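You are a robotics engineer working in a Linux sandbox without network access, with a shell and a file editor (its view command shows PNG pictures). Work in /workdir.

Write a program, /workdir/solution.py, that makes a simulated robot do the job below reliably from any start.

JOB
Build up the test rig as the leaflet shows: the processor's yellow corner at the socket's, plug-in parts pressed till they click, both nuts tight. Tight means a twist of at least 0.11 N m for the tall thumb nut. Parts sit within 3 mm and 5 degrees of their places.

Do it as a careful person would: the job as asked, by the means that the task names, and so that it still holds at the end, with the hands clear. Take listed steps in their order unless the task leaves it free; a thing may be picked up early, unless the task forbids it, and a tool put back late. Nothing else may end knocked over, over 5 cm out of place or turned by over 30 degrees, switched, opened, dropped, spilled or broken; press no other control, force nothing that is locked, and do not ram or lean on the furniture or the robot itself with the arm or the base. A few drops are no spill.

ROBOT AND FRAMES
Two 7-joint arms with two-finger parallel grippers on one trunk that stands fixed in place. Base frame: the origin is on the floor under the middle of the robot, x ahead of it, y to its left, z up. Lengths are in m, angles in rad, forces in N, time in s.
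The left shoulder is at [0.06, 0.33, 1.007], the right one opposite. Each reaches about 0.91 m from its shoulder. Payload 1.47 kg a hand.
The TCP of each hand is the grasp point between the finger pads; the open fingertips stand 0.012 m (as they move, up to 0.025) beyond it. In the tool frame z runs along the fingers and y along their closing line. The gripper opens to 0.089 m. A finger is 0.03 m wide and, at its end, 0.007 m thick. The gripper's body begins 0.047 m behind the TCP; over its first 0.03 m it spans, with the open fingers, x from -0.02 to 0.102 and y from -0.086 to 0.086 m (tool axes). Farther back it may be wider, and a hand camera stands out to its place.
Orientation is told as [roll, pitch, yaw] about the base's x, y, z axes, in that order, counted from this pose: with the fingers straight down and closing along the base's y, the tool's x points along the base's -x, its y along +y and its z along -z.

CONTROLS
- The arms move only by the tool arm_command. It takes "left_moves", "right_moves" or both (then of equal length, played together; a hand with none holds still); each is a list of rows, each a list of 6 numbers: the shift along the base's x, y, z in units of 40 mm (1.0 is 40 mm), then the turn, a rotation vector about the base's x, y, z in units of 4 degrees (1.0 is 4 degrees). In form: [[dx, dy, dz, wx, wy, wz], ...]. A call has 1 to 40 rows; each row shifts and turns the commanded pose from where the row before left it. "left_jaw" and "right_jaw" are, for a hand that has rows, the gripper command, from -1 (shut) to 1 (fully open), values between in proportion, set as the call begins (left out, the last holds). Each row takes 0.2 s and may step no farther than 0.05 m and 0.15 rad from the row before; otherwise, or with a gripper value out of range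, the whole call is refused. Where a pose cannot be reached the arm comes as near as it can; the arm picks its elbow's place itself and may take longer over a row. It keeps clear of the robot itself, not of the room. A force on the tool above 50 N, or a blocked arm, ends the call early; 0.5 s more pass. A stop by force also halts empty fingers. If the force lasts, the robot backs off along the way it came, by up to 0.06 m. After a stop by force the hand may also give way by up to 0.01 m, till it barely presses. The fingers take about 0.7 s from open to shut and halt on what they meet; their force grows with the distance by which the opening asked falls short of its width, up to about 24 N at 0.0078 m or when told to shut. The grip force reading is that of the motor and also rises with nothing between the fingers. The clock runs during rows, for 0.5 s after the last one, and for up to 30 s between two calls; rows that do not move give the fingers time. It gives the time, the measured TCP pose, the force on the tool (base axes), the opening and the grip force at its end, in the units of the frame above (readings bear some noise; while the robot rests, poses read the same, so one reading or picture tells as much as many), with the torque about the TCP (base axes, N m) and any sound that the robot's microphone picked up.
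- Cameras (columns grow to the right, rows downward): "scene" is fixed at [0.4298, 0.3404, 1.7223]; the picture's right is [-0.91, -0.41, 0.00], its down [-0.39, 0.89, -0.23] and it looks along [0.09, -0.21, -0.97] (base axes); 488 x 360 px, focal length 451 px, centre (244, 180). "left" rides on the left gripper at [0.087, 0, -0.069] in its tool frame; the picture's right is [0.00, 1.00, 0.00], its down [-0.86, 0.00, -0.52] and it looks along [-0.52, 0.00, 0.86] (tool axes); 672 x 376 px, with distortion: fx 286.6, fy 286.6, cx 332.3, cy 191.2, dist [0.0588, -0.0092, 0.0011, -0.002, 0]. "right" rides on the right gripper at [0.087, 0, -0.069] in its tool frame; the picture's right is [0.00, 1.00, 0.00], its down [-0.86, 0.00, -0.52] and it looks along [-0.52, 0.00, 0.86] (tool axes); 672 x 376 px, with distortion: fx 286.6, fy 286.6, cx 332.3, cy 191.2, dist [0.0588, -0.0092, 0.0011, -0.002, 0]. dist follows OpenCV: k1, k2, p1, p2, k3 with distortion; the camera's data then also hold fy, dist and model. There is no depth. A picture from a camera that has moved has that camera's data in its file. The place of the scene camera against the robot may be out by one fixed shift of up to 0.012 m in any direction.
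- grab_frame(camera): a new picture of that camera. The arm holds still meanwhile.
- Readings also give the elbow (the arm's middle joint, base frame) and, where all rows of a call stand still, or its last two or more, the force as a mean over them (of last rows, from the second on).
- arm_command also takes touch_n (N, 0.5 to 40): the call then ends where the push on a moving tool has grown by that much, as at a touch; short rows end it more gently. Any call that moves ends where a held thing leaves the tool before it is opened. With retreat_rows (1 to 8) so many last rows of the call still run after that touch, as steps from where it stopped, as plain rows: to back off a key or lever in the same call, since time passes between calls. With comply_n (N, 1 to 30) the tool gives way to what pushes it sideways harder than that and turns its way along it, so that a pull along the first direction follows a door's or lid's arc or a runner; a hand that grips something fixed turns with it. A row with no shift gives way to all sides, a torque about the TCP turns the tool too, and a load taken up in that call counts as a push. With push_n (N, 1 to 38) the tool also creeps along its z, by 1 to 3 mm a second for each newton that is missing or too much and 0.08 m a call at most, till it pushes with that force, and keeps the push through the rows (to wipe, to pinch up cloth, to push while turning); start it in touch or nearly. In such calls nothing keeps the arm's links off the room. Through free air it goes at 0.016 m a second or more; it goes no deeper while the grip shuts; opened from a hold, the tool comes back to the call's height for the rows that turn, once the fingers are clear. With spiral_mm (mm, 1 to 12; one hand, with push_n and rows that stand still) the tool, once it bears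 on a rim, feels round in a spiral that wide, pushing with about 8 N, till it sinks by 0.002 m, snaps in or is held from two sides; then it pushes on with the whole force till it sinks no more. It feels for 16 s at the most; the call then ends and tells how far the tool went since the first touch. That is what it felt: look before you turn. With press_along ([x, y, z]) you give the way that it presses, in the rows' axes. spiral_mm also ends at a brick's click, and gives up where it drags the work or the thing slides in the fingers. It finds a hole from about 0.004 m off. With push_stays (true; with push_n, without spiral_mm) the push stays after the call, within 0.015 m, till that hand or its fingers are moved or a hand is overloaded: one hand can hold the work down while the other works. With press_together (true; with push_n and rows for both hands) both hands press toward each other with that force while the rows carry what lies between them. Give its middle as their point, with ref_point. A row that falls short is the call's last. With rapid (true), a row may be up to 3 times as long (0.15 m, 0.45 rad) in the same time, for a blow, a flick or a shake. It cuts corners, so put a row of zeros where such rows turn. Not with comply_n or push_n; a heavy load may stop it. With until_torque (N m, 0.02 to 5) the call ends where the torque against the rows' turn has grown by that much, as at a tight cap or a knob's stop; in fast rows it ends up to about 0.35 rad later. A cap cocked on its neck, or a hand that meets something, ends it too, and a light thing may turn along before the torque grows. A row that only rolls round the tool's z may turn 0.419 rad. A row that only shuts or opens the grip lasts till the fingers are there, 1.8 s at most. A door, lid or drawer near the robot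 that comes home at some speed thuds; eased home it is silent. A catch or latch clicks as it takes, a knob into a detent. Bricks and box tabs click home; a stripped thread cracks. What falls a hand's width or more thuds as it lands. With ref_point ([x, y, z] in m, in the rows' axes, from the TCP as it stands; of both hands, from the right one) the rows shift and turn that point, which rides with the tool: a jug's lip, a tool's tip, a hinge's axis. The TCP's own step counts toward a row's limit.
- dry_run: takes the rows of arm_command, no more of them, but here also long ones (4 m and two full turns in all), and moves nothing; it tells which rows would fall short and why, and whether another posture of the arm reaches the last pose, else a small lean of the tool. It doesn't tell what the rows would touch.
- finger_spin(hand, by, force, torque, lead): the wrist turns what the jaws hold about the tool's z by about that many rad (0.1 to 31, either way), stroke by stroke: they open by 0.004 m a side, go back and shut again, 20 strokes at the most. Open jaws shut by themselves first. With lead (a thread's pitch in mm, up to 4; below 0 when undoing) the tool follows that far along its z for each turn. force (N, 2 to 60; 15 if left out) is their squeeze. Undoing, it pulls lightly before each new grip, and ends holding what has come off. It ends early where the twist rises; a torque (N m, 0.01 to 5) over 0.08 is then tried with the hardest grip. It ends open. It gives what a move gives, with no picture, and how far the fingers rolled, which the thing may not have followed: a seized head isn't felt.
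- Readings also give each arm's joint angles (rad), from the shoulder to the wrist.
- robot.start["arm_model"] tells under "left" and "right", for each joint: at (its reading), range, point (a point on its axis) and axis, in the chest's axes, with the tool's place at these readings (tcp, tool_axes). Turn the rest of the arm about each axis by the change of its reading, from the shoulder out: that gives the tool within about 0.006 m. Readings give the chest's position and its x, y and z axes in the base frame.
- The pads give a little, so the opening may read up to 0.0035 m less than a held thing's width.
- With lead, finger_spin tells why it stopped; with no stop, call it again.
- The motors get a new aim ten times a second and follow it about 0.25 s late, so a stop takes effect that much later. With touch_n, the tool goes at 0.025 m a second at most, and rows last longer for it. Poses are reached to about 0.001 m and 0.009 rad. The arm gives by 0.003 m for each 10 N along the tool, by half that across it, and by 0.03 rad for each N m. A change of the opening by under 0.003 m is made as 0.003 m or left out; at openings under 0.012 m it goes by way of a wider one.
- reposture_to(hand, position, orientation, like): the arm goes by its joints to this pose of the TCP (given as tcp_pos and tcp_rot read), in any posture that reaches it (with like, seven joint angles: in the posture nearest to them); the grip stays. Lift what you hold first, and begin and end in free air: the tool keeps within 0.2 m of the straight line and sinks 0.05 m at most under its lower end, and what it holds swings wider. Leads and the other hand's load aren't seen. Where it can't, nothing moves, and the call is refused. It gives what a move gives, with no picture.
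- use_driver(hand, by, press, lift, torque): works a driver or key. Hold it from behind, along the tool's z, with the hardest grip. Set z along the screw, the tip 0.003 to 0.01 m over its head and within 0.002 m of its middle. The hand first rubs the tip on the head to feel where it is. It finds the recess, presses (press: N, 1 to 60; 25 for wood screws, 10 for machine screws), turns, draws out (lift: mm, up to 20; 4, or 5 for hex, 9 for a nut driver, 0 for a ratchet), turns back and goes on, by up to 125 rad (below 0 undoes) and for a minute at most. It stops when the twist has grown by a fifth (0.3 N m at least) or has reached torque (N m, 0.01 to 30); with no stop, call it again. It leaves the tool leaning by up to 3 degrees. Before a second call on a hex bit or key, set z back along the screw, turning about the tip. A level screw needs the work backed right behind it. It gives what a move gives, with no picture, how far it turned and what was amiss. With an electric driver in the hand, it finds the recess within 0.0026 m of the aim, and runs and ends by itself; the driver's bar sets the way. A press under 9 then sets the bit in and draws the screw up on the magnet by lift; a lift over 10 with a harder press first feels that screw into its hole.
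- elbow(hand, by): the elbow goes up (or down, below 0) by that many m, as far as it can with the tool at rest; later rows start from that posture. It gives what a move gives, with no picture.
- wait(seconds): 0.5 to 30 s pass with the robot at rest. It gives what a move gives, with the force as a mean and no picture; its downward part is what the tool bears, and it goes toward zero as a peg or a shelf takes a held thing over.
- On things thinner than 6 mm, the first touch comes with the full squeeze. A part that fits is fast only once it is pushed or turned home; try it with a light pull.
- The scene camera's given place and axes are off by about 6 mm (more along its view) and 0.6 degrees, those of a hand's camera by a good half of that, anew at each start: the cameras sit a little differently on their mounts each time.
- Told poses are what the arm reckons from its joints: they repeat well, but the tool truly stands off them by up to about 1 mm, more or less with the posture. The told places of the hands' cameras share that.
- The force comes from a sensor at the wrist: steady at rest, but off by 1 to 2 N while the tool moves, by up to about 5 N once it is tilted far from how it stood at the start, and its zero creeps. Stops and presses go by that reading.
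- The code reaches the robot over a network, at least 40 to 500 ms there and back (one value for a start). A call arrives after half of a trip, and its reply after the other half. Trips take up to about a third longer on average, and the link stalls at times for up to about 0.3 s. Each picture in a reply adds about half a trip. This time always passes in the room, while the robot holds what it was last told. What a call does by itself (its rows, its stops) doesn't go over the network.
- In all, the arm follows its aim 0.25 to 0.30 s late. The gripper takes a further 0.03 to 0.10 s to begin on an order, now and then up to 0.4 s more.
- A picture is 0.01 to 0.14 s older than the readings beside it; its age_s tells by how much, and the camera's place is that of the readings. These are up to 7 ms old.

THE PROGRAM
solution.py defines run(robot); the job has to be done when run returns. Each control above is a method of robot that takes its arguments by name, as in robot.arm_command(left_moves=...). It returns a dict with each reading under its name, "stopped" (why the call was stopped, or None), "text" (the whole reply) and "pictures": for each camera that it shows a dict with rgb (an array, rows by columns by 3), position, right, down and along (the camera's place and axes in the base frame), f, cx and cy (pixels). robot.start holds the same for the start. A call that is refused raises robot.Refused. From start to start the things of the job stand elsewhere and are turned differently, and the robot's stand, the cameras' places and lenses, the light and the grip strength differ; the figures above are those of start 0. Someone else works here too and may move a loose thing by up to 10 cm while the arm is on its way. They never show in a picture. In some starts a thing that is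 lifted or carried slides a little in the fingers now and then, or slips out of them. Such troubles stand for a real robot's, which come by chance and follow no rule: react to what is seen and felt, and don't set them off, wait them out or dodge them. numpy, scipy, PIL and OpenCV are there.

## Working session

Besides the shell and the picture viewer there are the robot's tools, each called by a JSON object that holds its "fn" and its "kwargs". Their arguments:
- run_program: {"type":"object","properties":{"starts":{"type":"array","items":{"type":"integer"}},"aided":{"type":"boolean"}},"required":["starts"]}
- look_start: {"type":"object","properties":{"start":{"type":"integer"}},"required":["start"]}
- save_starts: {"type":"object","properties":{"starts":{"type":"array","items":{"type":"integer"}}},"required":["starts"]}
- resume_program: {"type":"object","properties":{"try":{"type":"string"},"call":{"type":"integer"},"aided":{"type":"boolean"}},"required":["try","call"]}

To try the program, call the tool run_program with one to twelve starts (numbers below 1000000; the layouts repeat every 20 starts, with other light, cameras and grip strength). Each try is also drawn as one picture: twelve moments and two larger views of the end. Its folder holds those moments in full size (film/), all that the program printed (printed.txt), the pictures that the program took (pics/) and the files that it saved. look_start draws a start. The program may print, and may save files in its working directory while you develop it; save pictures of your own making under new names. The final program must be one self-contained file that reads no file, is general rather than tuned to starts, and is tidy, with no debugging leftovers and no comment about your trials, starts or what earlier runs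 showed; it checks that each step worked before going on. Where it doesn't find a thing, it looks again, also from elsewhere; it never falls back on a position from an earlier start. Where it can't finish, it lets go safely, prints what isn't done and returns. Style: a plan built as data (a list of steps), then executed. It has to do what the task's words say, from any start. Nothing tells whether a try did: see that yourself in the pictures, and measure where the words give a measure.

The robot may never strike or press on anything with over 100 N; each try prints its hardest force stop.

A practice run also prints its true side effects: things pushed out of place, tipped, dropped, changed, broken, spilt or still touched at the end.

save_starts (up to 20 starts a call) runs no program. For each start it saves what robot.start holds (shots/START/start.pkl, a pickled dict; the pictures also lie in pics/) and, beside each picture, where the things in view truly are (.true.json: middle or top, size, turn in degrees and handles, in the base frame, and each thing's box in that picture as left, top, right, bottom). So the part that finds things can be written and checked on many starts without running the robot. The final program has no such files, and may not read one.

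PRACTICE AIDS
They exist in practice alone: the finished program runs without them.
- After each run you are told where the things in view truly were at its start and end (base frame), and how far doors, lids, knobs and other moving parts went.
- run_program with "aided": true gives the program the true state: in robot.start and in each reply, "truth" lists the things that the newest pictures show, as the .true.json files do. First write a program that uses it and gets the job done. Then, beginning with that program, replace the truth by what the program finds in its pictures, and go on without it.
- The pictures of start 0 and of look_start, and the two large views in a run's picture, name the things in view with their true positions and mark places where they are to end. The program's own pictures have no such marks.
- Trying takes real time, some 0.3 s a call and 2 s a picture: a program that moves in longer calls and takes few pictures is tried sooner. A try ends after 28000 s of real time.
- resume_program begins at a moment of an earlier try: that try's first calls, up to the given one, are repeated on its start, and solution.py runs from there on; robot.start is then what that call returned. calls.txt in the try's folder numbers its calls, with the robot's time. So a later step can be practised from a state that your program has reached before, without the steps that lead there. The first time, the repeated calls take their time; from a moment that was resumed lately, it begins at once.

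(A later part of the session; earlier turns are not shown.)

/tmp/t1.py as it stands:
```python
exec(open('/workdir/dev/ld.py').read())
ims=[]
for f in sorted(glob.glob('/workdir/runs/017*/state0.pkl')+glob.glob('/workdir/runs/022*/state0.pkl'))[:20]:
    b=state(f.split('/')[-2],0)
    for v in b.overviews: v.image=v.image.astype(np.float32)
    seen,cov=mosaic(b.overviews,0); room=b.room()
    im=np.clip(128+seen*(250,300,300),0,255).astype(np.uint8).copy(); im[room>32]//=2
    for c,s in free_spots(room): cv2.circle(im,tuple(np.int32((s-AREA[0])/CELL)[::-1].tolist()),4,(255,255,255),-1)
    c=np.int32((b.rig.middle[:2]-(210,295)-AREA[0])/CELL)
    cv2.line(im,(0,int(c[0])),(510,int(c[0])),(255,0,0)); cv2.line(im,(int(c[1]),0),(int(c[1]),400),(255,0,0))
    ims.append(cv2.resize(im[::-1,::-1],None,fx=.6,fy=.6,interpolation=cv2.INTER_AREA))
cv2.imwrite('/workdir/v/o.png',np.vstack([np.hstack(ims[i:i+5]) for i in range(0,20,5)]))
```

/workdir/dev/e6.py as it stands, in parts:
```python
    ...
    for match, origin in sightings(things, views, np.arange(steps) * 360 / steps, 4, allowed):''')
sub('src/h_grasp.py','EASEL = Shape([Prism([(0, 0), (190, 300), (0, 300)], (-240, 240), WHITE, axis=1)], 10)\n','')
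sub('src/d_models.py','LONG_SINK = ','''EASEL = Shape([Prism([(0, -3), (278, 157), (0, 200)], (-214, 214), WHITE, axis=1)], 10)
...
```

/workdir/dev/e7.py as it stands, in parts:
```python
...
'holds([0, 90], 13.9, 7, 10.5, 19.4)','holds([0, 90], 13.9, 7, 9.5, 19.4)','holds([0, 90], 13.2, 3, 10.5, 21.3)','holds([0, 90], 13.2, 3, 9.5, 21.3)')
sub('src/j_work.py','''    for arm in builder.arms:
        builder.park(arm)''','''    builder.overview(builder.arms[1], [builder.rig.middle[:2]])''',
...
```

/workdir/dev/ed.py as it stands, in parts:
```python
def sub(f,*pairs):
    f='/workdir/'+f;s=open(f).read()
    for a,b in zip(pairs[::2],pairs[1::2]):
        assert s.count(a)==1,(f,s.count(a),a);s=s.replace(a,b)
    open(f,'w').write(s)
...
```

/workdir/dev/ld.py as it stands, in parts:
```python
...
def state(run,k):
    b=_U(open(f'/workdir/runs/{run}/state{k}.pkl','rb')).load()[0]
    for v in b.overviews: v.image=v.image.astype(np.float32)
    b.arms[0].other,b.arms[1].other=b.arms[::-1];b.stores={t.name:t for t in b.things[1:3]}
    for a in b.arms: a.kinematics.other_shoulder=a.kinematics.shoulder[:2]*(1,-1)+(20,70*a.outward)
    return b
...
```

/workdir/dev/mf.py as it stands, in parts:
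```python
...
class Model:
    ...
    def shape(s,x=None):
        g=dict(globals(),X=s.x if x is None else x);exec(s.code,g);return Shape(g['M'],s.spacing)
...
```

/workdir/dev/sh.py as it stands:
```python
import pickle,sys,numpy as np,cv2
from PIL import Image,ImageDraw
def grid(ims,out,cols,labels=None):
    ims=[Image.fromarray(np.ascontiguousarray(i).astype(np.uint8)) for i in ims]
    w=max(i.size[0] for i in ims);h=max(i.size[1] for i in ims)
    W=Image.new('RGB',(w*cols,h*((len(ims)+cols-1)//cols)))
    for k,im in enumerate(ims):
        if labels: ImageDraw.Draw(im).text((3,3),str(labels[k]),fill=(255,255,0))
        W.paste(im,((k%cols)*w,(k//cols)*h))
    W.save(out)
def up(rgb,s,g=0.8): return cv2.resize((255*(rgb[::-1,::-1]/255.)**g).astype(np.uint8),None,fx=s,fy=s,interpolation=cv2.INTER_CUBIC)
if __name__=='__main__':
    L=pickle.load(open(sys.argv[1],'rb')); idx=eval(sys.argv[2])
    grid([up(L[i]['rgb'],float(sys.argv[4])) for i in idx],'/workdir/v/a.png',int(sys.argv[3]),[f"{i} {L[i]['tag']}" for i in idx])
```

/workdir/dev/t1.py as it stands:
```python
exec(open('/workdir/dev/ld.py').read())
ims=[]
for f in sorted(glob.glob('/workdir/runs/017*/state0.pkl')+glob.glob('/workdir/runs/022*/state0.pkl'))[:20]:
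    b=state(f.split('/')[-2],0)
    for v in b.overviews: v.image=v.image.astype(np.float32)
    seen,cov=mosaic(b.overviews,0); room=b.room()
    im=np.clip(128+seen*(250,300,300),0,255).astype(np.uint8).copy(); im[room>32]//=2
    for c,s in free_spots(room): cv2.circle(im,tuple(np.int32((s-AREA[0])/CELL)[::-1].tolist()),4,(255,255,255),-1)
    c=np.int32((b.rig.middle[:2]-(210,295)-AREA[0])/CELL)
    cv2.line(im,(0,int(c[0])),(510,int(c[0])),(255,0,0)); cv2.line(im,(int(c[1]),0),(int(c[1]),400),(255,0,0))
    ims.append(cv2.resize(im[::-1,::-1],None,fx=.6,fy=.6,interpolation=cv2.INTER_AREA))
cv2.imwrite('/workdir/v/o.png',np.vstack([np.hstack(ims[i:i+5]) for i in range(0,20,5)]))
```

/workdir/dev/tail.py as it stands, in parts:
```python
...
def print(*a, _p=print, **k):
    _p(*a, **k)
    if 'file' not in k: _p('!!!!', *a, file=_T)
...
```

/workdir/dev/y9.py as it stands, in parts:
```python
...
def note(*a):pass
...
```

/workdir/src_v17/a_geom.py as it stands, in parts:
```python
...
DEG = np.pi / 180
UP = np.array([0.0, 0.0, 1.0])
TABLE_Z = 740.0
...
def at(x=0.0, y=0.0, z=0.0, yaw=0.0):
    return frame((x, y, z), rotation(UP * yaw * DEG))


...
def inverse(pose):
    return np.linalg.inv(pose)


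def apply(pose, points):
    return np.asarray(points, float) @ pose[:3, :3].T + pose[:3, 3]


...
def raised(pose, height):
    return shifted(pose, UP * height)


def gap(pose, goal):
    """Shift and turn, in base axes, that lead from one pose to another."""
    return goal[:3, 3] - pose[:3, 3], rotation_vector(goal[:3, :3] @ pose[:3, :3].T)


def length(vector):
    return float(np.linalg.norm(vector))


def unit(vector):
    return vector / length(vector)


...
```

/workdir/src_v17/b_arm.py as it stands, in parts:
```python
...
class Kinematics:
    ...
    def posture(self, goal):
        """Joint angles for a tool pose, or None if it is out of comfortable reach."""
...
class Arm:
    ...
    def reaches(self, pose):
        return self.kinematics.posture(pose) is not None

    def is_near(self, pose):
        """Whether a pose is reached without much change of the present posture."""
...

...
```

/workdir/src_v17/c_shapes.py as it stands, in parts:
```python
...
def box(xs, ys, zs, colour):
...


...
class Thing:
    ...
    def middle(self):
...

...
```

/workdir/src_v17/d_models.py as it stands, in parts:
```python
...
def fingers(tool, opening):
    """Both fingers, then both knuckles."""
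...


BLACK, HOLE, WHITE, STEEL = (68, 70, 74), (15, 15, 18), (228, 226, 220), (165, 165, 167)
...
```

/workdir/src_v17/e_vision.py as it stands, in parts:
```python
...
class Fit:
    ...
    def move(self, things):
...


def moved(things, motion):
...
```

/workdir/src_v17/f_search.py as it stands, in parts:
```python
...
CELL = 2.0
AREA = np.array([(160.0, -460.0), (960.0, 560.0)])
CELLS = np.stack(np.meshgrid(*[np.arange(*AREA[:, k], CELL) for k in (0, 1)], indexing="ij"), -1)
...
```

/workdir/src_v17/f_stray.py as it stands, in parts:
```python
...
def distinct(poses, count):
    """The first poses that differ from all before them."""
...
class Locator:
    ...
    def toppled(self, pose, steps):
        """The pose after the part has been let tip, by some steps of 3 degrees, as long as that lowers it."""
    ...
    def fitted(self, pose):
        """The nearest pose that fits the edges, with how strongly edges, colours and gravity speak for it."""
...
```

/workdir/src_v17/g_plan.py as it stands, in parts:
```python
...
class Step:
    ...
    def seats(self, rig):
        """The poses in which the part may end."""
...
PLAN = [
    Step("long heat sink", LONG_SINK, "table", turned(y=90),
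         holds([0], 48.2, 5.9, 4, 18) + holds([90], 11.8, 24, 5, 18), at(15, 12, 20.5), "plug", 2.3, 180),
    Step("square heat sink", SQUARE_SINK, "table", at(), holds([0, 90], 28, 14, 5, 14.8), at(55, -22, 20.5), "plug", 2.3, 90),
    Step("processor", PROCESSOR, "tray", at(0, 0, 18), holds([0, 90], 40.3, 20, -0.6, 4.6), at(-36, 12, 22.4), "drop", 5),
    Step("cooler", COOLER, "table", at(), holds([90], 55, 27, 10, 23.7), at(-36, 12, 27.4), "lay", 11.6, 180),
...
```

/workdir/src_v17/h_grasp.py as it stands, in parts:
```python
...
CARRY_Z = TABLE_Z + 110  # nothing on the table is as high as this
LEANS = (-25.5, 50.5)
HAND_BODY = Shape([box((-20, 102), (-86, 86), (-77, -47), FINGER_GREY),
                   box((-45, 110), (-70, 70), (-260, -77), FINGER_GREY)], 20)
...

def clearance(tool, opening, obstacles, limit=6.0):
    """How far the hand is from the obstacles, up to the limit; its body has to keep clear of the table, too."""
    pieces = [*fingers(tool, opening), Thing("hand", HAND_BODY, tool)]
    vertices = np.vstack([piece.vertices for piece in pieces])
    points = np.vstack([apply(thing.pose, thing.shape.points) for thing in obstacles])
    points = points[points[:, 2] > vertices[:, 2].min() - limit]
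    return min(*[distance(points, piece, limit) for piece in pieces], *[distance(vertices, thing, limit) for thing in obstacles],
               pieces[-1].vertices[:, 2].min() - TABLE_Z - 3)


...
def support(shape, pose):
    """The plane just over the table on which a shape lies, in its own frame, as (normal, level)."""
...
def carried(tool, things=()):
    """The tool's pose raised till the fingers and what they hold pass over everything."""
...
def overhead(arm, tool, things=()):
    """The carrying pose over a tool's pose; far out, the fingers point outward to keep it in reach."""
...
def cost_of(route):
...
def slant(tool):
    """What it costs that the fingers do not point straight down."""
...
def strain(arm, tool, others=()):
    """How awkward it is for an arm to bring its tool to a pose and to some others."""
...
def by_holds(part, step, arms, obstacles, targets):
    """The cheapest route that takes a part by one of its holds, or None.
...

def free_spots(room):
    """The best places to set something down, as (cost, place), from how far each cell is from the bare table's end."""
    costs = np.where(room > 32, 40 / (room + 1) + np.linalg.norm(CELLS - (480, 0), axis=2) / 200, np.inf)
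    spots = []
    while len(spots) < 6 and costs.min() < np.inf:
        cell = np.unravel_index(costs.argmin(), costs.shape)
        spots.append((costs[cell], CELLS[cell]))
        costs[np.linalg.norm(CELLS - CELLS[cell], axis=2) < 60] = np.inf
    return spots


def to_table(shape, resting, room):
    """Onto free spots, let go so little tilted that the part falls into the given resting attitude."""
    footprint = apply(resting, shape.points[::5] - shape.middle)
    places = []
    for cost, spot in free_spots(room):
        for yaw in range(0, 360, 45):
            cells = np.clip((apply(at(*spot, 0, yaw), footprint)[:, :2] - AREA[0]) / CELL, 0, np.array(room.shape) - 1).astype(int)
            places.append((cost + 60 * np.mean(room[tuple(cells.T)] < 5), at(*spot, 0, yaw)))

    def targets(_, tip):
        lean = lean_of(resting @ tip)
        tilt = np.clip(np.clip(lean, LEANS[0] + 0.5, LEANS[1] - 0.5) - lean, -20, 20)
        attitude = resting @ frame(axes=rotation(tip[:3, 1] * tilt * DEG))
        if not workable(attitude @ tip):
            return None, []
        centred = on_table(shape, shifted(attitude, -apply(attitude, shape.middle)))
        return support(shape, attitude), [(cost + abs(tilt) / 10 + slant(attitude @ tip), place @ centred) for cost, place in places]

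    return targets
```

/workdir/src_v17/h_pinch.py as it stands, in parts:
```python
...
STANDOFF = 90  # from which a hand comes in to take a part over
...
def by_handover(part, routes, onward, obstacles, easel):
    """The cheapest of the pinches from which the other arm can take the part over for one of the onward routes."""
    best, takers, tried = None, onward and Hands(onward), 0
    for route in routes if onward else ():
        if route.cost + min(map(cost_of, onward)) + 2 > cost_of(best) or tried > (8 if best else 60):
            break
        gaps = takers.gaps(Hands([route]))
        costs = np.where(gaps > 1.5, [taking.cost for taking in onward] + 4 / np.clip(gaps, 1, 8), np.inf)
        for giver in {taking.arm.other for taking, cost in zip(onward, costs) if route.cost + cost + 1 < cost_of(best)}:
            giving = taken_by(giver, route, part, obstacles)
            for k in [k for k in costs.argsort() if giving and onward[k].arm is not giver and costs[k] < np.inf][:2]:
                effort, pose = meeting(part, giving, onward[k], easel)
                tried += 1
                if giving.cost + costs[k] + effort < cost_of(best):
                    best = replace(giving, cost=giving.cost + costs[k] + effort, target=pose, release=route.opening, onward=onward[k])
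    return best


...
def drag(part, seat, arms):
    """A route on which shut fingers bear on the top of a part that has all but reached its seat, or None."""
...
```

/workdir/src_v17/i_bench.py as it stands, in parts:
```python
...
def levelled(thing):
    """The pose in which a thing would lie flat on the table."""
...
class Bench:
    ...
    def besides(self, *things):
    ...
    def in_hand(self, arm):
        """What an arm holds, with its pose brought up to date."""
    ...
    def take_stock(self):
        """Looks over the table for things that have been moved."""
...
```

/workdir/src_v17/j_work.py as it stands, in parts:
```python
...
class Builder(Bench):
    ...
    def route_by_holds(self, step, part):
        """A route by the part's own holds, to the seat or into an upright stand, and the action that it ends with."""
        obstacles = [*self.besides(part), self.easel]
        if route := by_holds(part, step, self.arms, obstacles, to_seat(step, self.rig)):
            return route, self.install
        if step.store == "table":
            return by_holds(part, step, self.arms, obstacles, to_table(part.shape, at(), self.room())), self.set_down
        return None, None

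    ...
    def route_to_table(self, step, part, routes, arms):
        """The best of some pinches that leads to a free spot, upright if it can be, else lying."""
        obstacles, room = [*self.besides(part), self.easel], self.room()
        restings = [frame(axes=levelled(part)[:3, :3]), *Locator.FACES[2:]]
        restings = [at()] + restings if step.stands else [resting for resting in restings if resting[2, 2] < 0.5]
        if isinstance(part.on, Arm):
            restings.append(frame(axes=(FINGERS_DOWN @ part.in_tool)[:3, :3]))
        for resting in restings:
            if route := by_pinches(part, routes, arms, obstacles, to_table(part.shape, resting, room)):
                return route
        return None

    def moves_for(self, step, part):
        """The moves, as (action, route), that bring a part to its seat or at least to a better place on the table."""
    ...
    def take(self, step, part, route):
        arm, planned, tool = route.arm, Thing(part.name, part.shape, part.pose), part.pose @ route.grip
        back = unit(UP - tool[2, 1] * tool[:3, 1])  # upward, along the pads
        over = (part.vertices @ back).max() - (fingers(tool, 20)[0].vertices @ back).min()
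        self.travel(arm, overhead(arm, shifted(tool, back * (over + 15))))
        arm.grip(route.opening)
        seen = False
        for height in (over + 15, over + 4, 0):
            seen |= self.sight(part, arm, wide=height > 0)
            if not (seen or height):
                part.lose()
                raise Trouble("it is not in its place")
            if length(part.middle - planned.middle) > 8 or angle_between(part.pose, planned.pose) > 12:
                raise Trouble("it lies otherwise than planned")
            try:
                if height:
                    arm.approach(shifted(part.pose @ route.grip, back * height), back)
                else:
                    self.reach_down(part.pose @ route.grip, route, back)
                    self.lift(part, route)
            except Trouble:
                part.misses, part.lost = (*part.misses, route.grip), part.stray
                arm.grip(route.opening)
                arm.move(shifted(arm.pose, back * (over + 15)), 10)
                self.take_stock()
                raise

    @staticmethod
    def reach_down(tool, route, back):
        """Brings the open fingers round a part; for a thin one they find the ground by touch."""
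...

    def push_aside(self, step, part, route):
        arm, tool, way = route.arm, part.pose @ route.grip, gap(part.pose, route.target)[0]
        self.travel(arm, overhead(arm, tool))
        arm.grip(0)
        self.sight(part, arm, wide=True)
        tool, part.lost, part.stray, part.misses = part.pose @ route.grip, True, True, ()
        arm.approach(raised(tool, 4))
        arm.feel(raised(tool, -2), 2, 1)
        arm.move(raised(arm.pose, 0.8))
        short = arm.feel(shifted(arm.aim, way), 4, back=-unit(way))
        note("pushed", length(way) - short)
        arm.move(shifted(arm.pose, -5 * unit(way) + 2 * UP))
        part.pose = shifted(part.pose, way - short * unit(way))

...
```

```bash
cd /workdir; cat > dev/e40.py <<'EOF'
from ed import *
sub('src/h_grasp.py',
'LEANS = (-25.5, 50.5)\n',
'EDGE_ROOM = 160  # parts are best kept this far from the near and right edges of the table\nLEANS = (-25.5, 50.5)\n',
'''def clearance(tool, opening, obstacles, limit=6.0):
    """How far the hand is from the obstacles, up to the limit; its body has to keep clear of the table, too."""
    pieces = [*fingers(tool, opening), Thing("hand", HAND_BODY, tool)]
''',
'''def clearance(tool, opening, obstacles, limit=6.0, held=()):
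    """How far the hand is from the obstacles, up to the limit; its body has to keep clear of the table, too."""
    pieces = [*held, *fingers(tool, opening), Thing("hand", HAND_BODY, tool)]
''',
'''def free_spots(room):
    """The best places to set something down, as (cost, place), from how far each cell is from the bare table's end."""
    costs = np.where(room > 32, 40 / (room + 1) + np.linalg.norm(CELLS - (480, 0), axis=2) / 200, np.inf)
    spots = []
    while len(spots) < 6 and costs.min() < np.inf:
''',
'''def off_edges(places, corner):
    """The shifts that would take places well away from the edges that meet at the table's corner."""
    return np.maximum(corner + EDGE_ROOM - places, 0)


def free_spots(room, corner):
    """The best places to set something down, as (cost, place), from how far each cell is from the bare table's end."""
    costs = 40 / (room + 1) + np.linalg.norm(CELLS - (480, 0), axis=2) / 200 + off_edges(CELLS, corner).max(2) / 50
    costs[room <= 32] = np.inf
    spots = []
    while len(spots) < 9 and costs.min() < np.inf:
''',
'def to_table(shape, resting, room):','def to_table(shape, resting, room, corner):',
'in free_spots(room):','in free_spots(room, corner):',
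'''            cells = np.clip((apply(at(*spot, 0, yaw), footprint)[:, :2] - AREA[0]) / CELL, 0, np.array(room.shape) - 1).astype(int)
            places.append((cost + 60 * np.mean(room[tuple(cells.T)] < 5), at(*spot, 0, yaw)))
''',
'''            place = at(*spot, 0, yaw)
            cells = np.clip((apply(place, footprint)[:, :2] - AREA[0]) / CELL, 0, np.array(room.shape) - 1).astype(int)
            places.append((cost + 60 * np.mean(room[tuple(cells.T)] < 5), place))
''',
'''        return support(shape, attitude), [(cost + abs(tilt) / 10 + slant(attitude @ tip), place @ centred) for cost, place in places]
''',
'''        unease = abs(tilt) / 10 + slant(attitude @ tip)
        return support(shape, attitude), [(cost + unease, place @ centred) for cost, place in places]
''')
sub('src/j_work.py',
'''            return by_holds(part, step, self.arms, obstacles, to_table(part.shape, at(), self.room())), self.set_down
''',
'''            upright = to_table(part.shape, at(), self.room(), self.table_corner)
            return by_holds(part, step, self.arms, obstacles, upright), self.set_down
''',
'to_table(part.shape, resting, room)','to_table(part.shape, resting, room, self.table_corner)',
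'''                self.take_stock()
                raise

''',
'''                self.take_stock()
                raise
        self.draw_in(part)

''',
'''    def push_aside(self, step, part, route):''',
'''    def draw_in(self, part):
        """Raises a part that lay near an edge of the table on a steep slant away from it, if that way is free."""
        arm, obstacles = part.on, [*self.besides(part), self.easel]
        tool, held = arm.pose, self.in_hand(arm)
        inward = np.r_[off_edges(part.middle[:2], self.table_corner), 0]
        rise = gap(tool, carried(tool, held))[0][2]
        for upright in (12, 27, 42) if length(inward) > 25 else ():
            top = unit(inward) * min(length(inward), rise - upright) + rise * UP
            way = [at(*shift) for shift in np.linspace(upright * UP, top, 12)]
            room = min(clearance(shift @ tool, arm.opening, obstacles, 8, moved(held, shift)) for shift in way)
            if rise > upright + 25 and room >= 8 and arm.is_near(way[-1] @ tool):
                note("draw in", upright, top)
                arm.move(way[0] @ tool, 12)
                arm.move(way[-1] @ tool)
                return

    def push_aside(self, step, part, route):''')
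EOF
python dev/e40.py && sed -i 's/free_spots(room)/free_spots(room,b.rig.middle[:2]-(225,310))/; s/cv2.circle(im,tuple(np.int32((s-AREA\[0\])\/CELL)\[::-1\].tolist()),4,/cv2.circle(im,tuple(np.int32((s-AREA[0])\/CELL)[::-1].tolist()),int(np.clip(14-2.5*c,2,12)),/' dev/t1.py && python dev/t1.py && grep -n "def moved" -A4 src/*.py
```

```text
src/e_vision.py:155:def moved(things, motion):
src/e_vision.py-156-    return [Thing(thing.name, thing.shape, motion @ thing.pose) for thing in things]
src/e_vision.py-157-
src/e_vision.py-158-
src/e_vision.py-159-def fit(things, views, others, spread, about=None, reaches=(6, 3, 2)):
```

View /workdir/v/o.png

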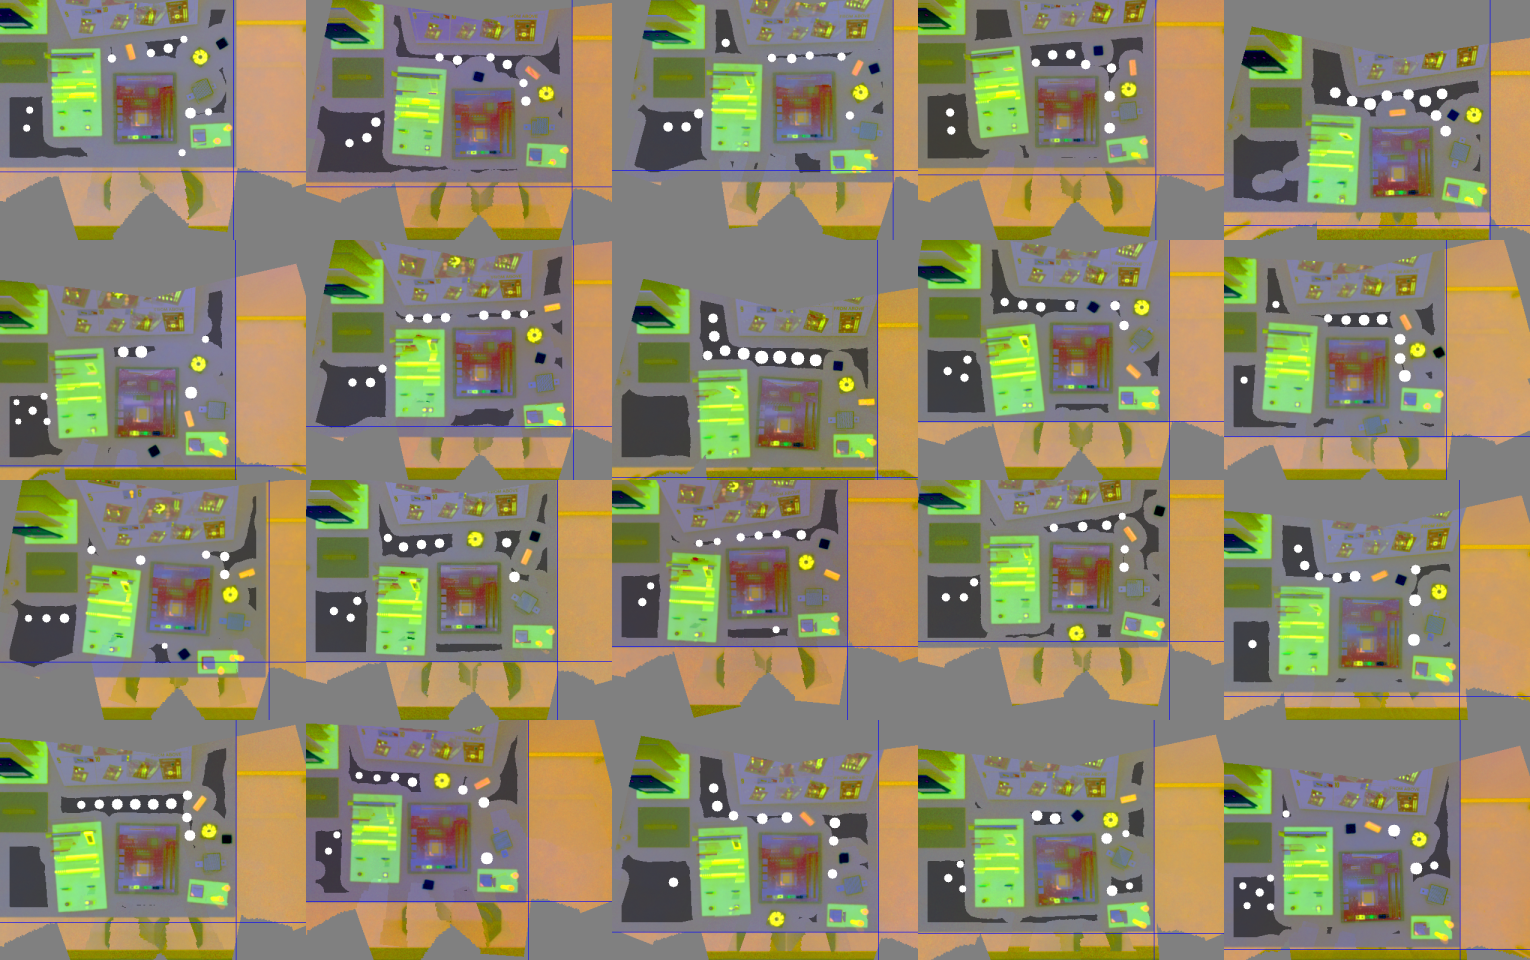

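```bash
cd /workdir; cat > dev/t2.py <<'EOF'
exec(open('/workdir/dev/ld.py').read())
import time
def note(*a): print('     *',*a)
new_spots=free_spots
def old_spots(room,corner):
    costs = np.where(room > 32, 40 / (room + 1) + np.linalg.norm(CELLS - (480, 0), axis=2) / 200, np.inf)
    spots = []
    while len(spots) < 6 and costs.min() < np.inf:
        cell = np.unravel_index(costs.argmin(), costs.shape)
        spots.append((costs[cell], CELLS[cell]))
        costs[np.linalg.norm(CELLS - CELLS[cell], axis=2) < 60] = np.inf
    return spots
for f in sorted(glob.glob('/workdir/runs/017*/state0.pkl')+glob.glob('/workdir/runs/022*/state0.pkl'))[:20]:
    run=f.split('/')[-2];out=run
    for free_spots in (old_spots,new_spots):
        b=state(run,0);b.table_corner=b.rig.middle[:2]-(225,310)
        st=PLAN[0];p=b.parts[st.name];t=time.process_time()
        for x in b.things: x.misses=();x.setbacks=0
        M=b.moves_for(st,p);r=M[-1][1];t=time.process_time()-t
        if M[-1][0].__name__!='set_down': out+=' | '+M[-1][0].__name__;continue
        pos=apply(r.target,p.shape.middle)
        p.pose=r.target;p.pose=levelled(p);M2=b.moves_for(st,p)
        out+=f" | {r.arm.side[0]} c{r.cost:.1f} at {pos[:2].round()} edge {(pos[:2]-b.table_corner-15).min():.0f} rel {r.release-r.width:.0f} tilt {np.arccos(r.target[2,2])/DEG:.0f} -> {M2[-1][0].__name__} {M2[-1][1].arm.side[0]} c{M2[-1][1].cost:.1f} {t:.1f}s"
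    print(out,flush=True)
EOF
python dev/t2.py
```

```text
017_start24 | install | install
017_start25 | install | install
017_start26 | install | install
017_start27 | r c11.9 at [434. -12.] edge 57 rel 8 tilt 20 -> install l c1.0 0.7s | r c12.0 at [532. -80.] edge 153 rel 8 tilt 20 -> install l c1.2 0.7s
017_start28 | install | install
017_start29 | r c11.9 at [450. -78.] edge 147 rel 8 tilt 20 -> install l c1.2 1.1s | r c11.9 at [450. -78.] edge 147 rel 8 tilt 20 -> install l c1.2 1.2s
017_start30 | r c15.3 at [370. -18.] edge 31 rel 8 tilt 20 -> install r c1.0 0.7s | r c16.3 at [708. -34.] edge 296 rel 8 tilt 20 -> install r c1.5 1.1s
017_start31 | r c12.3 at [568.   0.] edge 324 rel 8 tilt 20 -> install r c1.0 0.8s | r c12.3 at [568.   0.] edge 324 rel 8 tilt 20 -> install r c1.0 0.8s
017_start32 | r c11.7 at [402.  26.] edge 47 rel 8 tilt 20 -> install l c1.0 0.9s | r c12.6 at [740.  52.] edge 332 rel 8 tilt 20 -> install l c2.0 0.8s
017_start33 | r c11.7 at [506. -44.] edge 136 rel 8 tilt 20 -> install l c1.1 0.9s | r c11.8 at [506. -44.] edge 136 rel 8 tilt 20 -> install l c1.1 1.1s
017_start34 | r c12.6 at [390.  24.] edge 37 rel 8 tilt 20 -> install r c1.1 0.6s | r c13.6 at [ 704. -190.] edge 146 rel 8 tilt 20 -> install r c1.1 0.8s
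017_start35 | r c11.6 at [400.  12.] edge 45 rel 8 tilt 20 -> install l c1.0 1.0s | r c12.3 at [ 636. -136.] edge 144 rel 8 tilt 20 -> install r c1.1 0.8s
022_start36 | r c11.3 at [452.  14.] edge 47 rel 8 tilt 20 -> install l c1.0 1.0s | r c12.6 at [776. -72.] edge 152 rel 8 tilt 20 -> install r c3.1 1.2s
022_start37 | r c11.5 at [456. -62.] edge 34 rel 8 tilt 20 -> install r c1.2 1.0s | r c12.6 at [ 668. -128.] edge 151 rel 8 tilt 20 -> install r c1.2 1.1s
022_start38 | install | install
022_start39 | r c11.9 at [680. -12.] edge 215 rel 8 tilt 20 -> install l c1.2 0.8s | r c11.9 at [680. -12.] edge 215 rel 8 tilt 20 -> install l c1.2 0.7s
022_start40 | install | install
022_start41 | install | install
022_start42 | install | install
022_start43 | r c11.7 at [460. -92.] edge 135 rel 8 tilt 20 -> install r c1.2 1.1s | r c11.8 at [464. -82.] edge 145 rel 8 tilt 20 -> install r c1.2 1.3s
```

```bash
cd /workdir; cat > dev/e41.py <<'EOF'
from ed import *
sub('src/h_grasp.py',
'''    costs = 40 / (room + 1) + np.linalg.norm(CELLS - (480, 0), axis=2) / 200 + off_edges(CELLS, corner).max(2) / 50
''','''    costs = 40 / (room + 1) + (np.linalg.norm(CELLS - (480, 0), axis=2) / 210) ** 2 + off_edges(CELLS, corner).max(2) / 50
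''','len(spots) < 9','len(spots) < 12')
EOF
python dev/e41.py; python dev/t2.py | grep -v "install | install"
cat > dev/t3.py <<'EOF'
exec(open('/workdir/dev/ld.py').read())
import time
got=[]
def note(*a): got.append(a)
for f in sorted(glob.glob('/workdir/runs/017*/state0.pkl')+glob.glob('/workdir/runs/022*/state0.pkl'))[:20]:
    run=f.split('/')[-2];out=run[-2:];T=0
    for k in (0,1,2,3,4,5,6,9,10,11,12):
        try: b=state(run,k)
        except Exception: continue
        b.table_corner=b.rig.middle[:2]-(225,310)
        st=PLAN[k];p=b.parts[st.name]
        for x in b.things: x.misses=();x.setbacks=0
        if p.lost: continue
        r=b.moves_for(st,p)[0][1];a=r.arm;tool=raised(p.pose@r.grip,9)
        class A(Arm):
            pose=tool;opening=r.width
            def is_near(s,q): return s.reaches(q) and np.abs(s.kinematics.posture(q)-s.kinematics.posture(tool)).max()<1.3
            def move(s,*x): pass
        a.__class__=A;p.on=a;p.in_tool=inverse(r.grip);got.clear();t=time.process_time();b.draw_in(p);T=max(T,time.process_time()-t)
        need=length(off_edges(p.middle[:2],b.table_corner))
        out+=f" {k}:"+(f"{got[0][1]}/{length(got[0][2][:2]):.0f}" if got else '-' if need<=25 else f'NO({need:.0f})')
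    print(out,f'{T:.1f}s',flush=True)
EOF
python dev/t3.py
```

```text
017_start27 | r c11.9 at [434. -12.] edge 57 rel 8 tilt 20 -> install l c1.0 0.7s | r c11.8 at [532. -80.] edge 153 rel 8 tilt 20 -> install l c1.2 0.7s
017_start29 | r c11.9 at [450. -78.] edge 147 rel 8 tilt 20 -> install l c1.2 1.1s | r c11.7 at [450. -78.] edge 147 rel 8 tilt 20 -> install l c1.2 1.2s
017_start30 | r c15.3 at [370. -18.] edge 31 rel 8 tilt 20 -> install r c1.0 0.7s | r c16.4 at [708. -34.] edge 296 rel 8 tilt 20 -> install r c1.5 0.9s
017_start31 | r c12.3 at [568.   0.] edge 324 rel 8 tilt 20 -> install r c1.0 0.8s | r c12.0 at [568.   0.] edge 324 rel 8 tilt 20 -> install r c1.0 0.8s
017_start32 | r c11.7 at [402.  26.] edge 47 rel 8 tilt 20 -> install l c1.0 0.9s | r c12.7 at [ 674. -128.] edge 152 rel 8 tilt 20 -> install r c1.1 0.7s
017_start33 | r c11.7 at [506. -44.] edge 136 rel 8 tilt 20 -> install l c1.1 0.9s | r c11.7 at [506. -44.] edge 136 rel 8 tilt 20 -> install l c1.1 1.2s
017_start34 | r c12.6 at [390.  24.] edge 37 rel 8 tilt 20 -> install r c1.1 0.6s | r c13.9 at [ 644. -190.] edge 146 rel 8 tilt 20 -> install r c1.0 0.8s
017_start35 | r c11.6 at [400.  12.] edge 45 rel 8 tilt 20 -> install l c1.0 0.9s | r c12.2 at [ 634. -134.] edge 146 rel 8 tilt 20 -> install r c1.1 0.7s
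022_start36 | r c11.3 at [452.  14.] edge 47 rel 8 tilt 20 -> install l c1.0 1.0s | r c13.2 at [456.  14.] edge 51 rel 8 tilt 20 -> install l c1.0 1.2s
022_start37 | r c11.5 at [456. -62.] edge 34 rel 8 tilt 20 -> install r c1.2 1.0s | r c12.7 at [ 668. -128.] edge 151 rel 8 tilt 20 -> install r c1.2 0.8s
022_start39 | r c11.9 at [680. -12.] edge 215 rel 8 tilt 20 -> install l c1.2 0.8s | r c11.8 at [574. -74.] edge 153 rel 8 tilt 20 -> install r c1.2 0.9s
022_start43 | r c11.7 at [460. -92.] edge 135 rel 8 tilt 20 -> install r c1.2 1.2s | r c11.5 at [464. -82.] edge 145 rel 8 tilt 20 -> install r c1.2 1.2s
24 0:- 1:NO(104) 2:12/39 3:12/38 4:12/81 5:12/82 6:NO(32) 9:- 10:- 11:- 12:- 0.2s
25 0:- 1:- 2:12/44 3:12/36 4:12/81 5:12/81 6:12/58 9:- 10:- 11:- 12:- 0.1s
26 0:12/27 1:12/81 2:12/73 3:12/61 4:12/82 5:12/82 6:12/36 9:- 10:- 11:12/56 12:12/54 0.1s
27 0:12/68 1:- 2:12/64 3:12/49 4:12/81 5:12/82 6:12/52 9:- 10:- 11:- 12:- 0.1s
28 0:- 1:- 2:12/31 3:12/39 4:12/81 5:27/67 6:12/88 9:- 10:- 11:12/48 12:12/44 0.1s
29 0:- 1:12/89 2:12/69 3:12/74 4:12/82 5:12/82 6:- 9:- 10:- 11:- 12:- 0.1s
30 0:NO(75) 1:12/36 2:12/73 3:12/48 4:12/81 5:12/83 6:- 9:12/41 10:12/41 11:12/82 12:12/82 0.2s
31 0:12/90 1:- 2:12/47 3:12/34 4:12/82 0.1s
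32 0:- 1:- 2:12/67 3:12/50 4:12/82 5:12/82 6:12/50 9:12/41 10:12/50 11:12/81 12:12/82 0.1s
33 0:- 1:12/89 2:12/32 3:12/89 4:12/82 5:12/82 6:12/49 9:- 10:- 11:12/41 12:12/35 0.1s
34 0:12/71 1:12/89 2:12/73 3:12/35 4:12/82 5:12/83 6:- 9:12/52 10:12/43 11:12/82 12:12/81 0.1s
35 0:12/41 1:NO(67) 2:12/65 3:12/37 4:12/82 5:12/83 6:- 9:12/51 10:12/47 11:12/82 12:12/81 0.1s
36 0:12/89 1:12/69 2:12/73 3:12/32 4:12/82 5:12/82 6:- 9:12/56 10:12/52 11:12/82 12:12/82 0.1s
37 0:- 1:NO(110) 2:12/73 3:12/27 4:12/82 5:12/82 6:12/89 9:- 10:- 11:12/60 12:12/61 0.2s
38 0:- 1:- 2:12/52 3:12/59 4:12/82 5:12/80 6:12/76 9:- 10:- 11:12/49 12:12/47 0.1s
39 0:- 1:12/89 2:12/43 3:12/61 4:12/82 5:12/82 6:12/54 9:12/29 10:12/36 11:12/78 12:12/82 0.1s
40 0:- 1:12/89 2:12/73 3:12/54 4:12/82 5:12/82 6:- 9:- 10:- 11:12/56 12:12/54 0.1s
41 0:- 1:12/28 2:12/73 3:12/56 4:12/82 5:12/83 6:12/89 9:- 10:- 11:12/64 12:12/67 0.1s
42 0:NO(58) 1:- 2:12/73 3:12/35 4:12/82 5:12/80 6:- 9:- 10:- 11:12/32 12:12/33 0.1s
43 0:- 1:- 2:12/70 3:12/63 4:12/82 5:12/82 6:- 9:- 10:- 11:- 12:- 0.1s
```

```bash
cd /workdir; awk 'length>130{print FILENAME":"FNR": "$0}' src/*.py; sed -n 44,60p src/f_stray.py; sed -n 219,224p src/f_stray.py; sed -n 115,119p src/d_models.py
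```

```text
src/d_models.py:117:                   box((-11.9, 3.1), (61.7, 62.4), (8.4, 69.3), STEEL), box((-4.8, -0.8), (-65.4, 47.8), (14, 59.7), (175, 177, 182)),
src/f_stray.py:55:         floor = [block(*(corner + 15 - way), *(2 * np.abs(way) + (way == 0) * 4000), (TABLE_Z - 1, TABLE_Z), HOLE) for way in np.eye(2) * 500]
src/f_stray.py:222:         found += [self.fitted(self.toppled(pose, 20)) for pose in distinct([seen.pose for seen in sorted(found, reverse=True)], 3)]
src/h_pinch.py:157:                     cost += strain(route.arm, tool, [tool @ at(z=-STANDOFF)]) + (route is giving) * slant(tool) / 40 if clear else np.inf
src/h_pinch.py:176:                     best = replace(giving, cost=giving.cost + costs[k] + effort, target=pose, release=route.opening, onward=onward[k])
src/h_pinch.py:204:             if strain(arm, overhead(arm, tool), poses) < 1.2 and min(clearance(raised(pose, 2), 0, obstacles) for pose in poses) > 1:
src/j_work.py:76:         if step.fixing == "drop" and not held and len(part.misses) < 2 and (route := drag(part, step.seats(self.rig)[0], self.arms)):
    SIZE, FOCAL = (560, 300), 230

    def __init__(self, view, things, corner):
        self.to_camera = np.float32(inverse(view.pose))
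        lens = np.array([[self.FOCAL, 0, self.SIZE[0] / 2 - 0.5], [0, self.FOCAL, self.SIZE[1] / 2 - 0.5], [0, 0, 1]])
        pixels = cv2.initUndistortRectifyMap(view.lens, view.distortion, None, lens, self.SIZE, cv2.CV_32FC2)[0]
        drawn, depth, _ = view.render(pixels, [*view.fingers, *things])
        seen, drawn = (np.moveaxis(contrast(colours), -1, 0) for colours in (view.sample(pixels), drawn))
        self.seen = seen.reshape(3, -1)
        self.explained = np.max([likeness(seen, np.roll(drawn, shift, (1, 2)), (0.2, 0.13, 0.13))
                                 for shift in ((0, 0), (0, 1), (1, 0), (0, -1), (-1, 0))], 0).ravel()
        floor = [block(*(corner + 15 - way), *(2 * np.abs(way) + (way == 0) * 4000), (TABLE_Z - 1, TABLE_Z), HOLE) for way in np.eye(2) * 500]
        self.explained[view.render(pixels, [Thing("floor", Shape(floor, 500), at())])[2].ravel() == 0] += 0.5
        self.explained = np.minimum(self.explained, 1)
        self.depth = np.float32(np.pad((depth * view.shows(pixels))[1:-1, 1:-1], 1)).ravel()

    def pixels(self, x, y, z):
        found = [self.fitted(pose) for pose in [last, *homes, *distinct(lying, 7), *distinct(fallen, 3)]]
        if max(found).quality > 0.35:
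            found += [seen for face in self.FACES for seen in self.resting_at(max(found).pose[:3, 3], face)]
        found += [self.fitted(self.toppled(pose, 20)) for pose in distinct([seen.pose for seen in sorted(found, reverse=True)], 3)]
        return self.refine(max(found).pose @ at(*-self.shape.middle))

               disc(0, 22, 19.4, (-5, -1.7), (205, 175, 182), axis=0)], 1.2)
GRAPHICS = Shape([*plug(1.6, 43, 31.1), box((-0.8, 0.8), (-74.6, 61.9), (7.7, 64.2), (72, 70, 74)),
                  box((-11.9, 3.1), (61.7, 62.4), (8.4, 69.3), STEEL), box((-4.8, -0.8), (-65.4, 47.8), (14, 59.7), (175, 177, 182)),
                  box((-11.8, -4.8), (-67.5, 49.8), (11.1, 59.9), (80, 82, 92)),
                  disc(-10.9, 35.7, 42.6, (-11.9, -11.8), (30, 30, 32), axis=0),
```

```bash
cd /workdir; cat > dev/e42.py <<'EOF'
from ed import *
sub('src/d_models.py','(8.4, 69.3), STEEL), box((-4.8','(8.4, 69.3), STEEL),\n                  box((-4.8')
sub('src/f_stray.py','(TABLE_Z - 1, TABLE_Z), HOLE) for way in','(TABLE_Z - 1, TABLE_Z), HOLE)\n                 for way in',
'''        found += [self.fitted(self.toppled(pose, 20)) for pose in distinct([seen.pose for seen in sorted(found, reverse=True)], 3)]
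''','''        likeliest = distinct([seen.pose for seen in sorted(found, reverse=True)], 3)
        found += [self.fitted(self.toppled(pose, 20)) for pose in likeliest]
''')
sub('src/h_pinch.py',
'''                    cost += strain(route.arm, tool, [tool @ at(z=-STANDOFF)]) + (route is giving) * slant(tool) / 40 if clear else np.inf
''','''                    cost += strain(route.arm, tool, [tool @ at(z=-STANDOFF)]) if clear else np.inf
                    cost += (route is giving) * slant(tool) / 40
''',
'''                if giving.cost + costs[k] + effort < cost_of(best):
                    best = replace(giving, cost=giving.cost + costs[k] + effort, target=pose, release=route.opening, onward=onward[k])
''','''                if (cost := giving.cost + costs[k] + effort) < cost_of(best):
                    best = replace(giving, cost=cost, target=pose, release=route.opening, onward=onward[k])
''',
'''            if strain(arm, overhead(arm, tool), poses) < 1.2 and min(clearance(raised(pose, 2), 0, obstacles) for pose in poses) > 1:
''','''            easy = strain(arm, overhead(arm, tool), poses) < 1.2
            if easy and min(clearance(raised(pose, 2), 0, obstacles) for pose in poses) > 1:
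''')
sub('src/j_work.py',
'''        if step.fixing == "drop" and not held and len(part.misses) < 2 and (route := drag(part, step.seats(self.rig)[0], self.arms)):
            return [(self.coax, route)]
''','''        if step.fixing == "drop" and not held and len(part.misses) < 2:
            if route := drag(part, step.seats(self.rig)[0], self.arms):
                return [(self.coax, route)]
''')
EOF
python dev/e42.py; awk 'length>130{print FILENAME":"FNR": "$0}' src/*.py; ./mk.sh
```

```text
2477 solution.py
```

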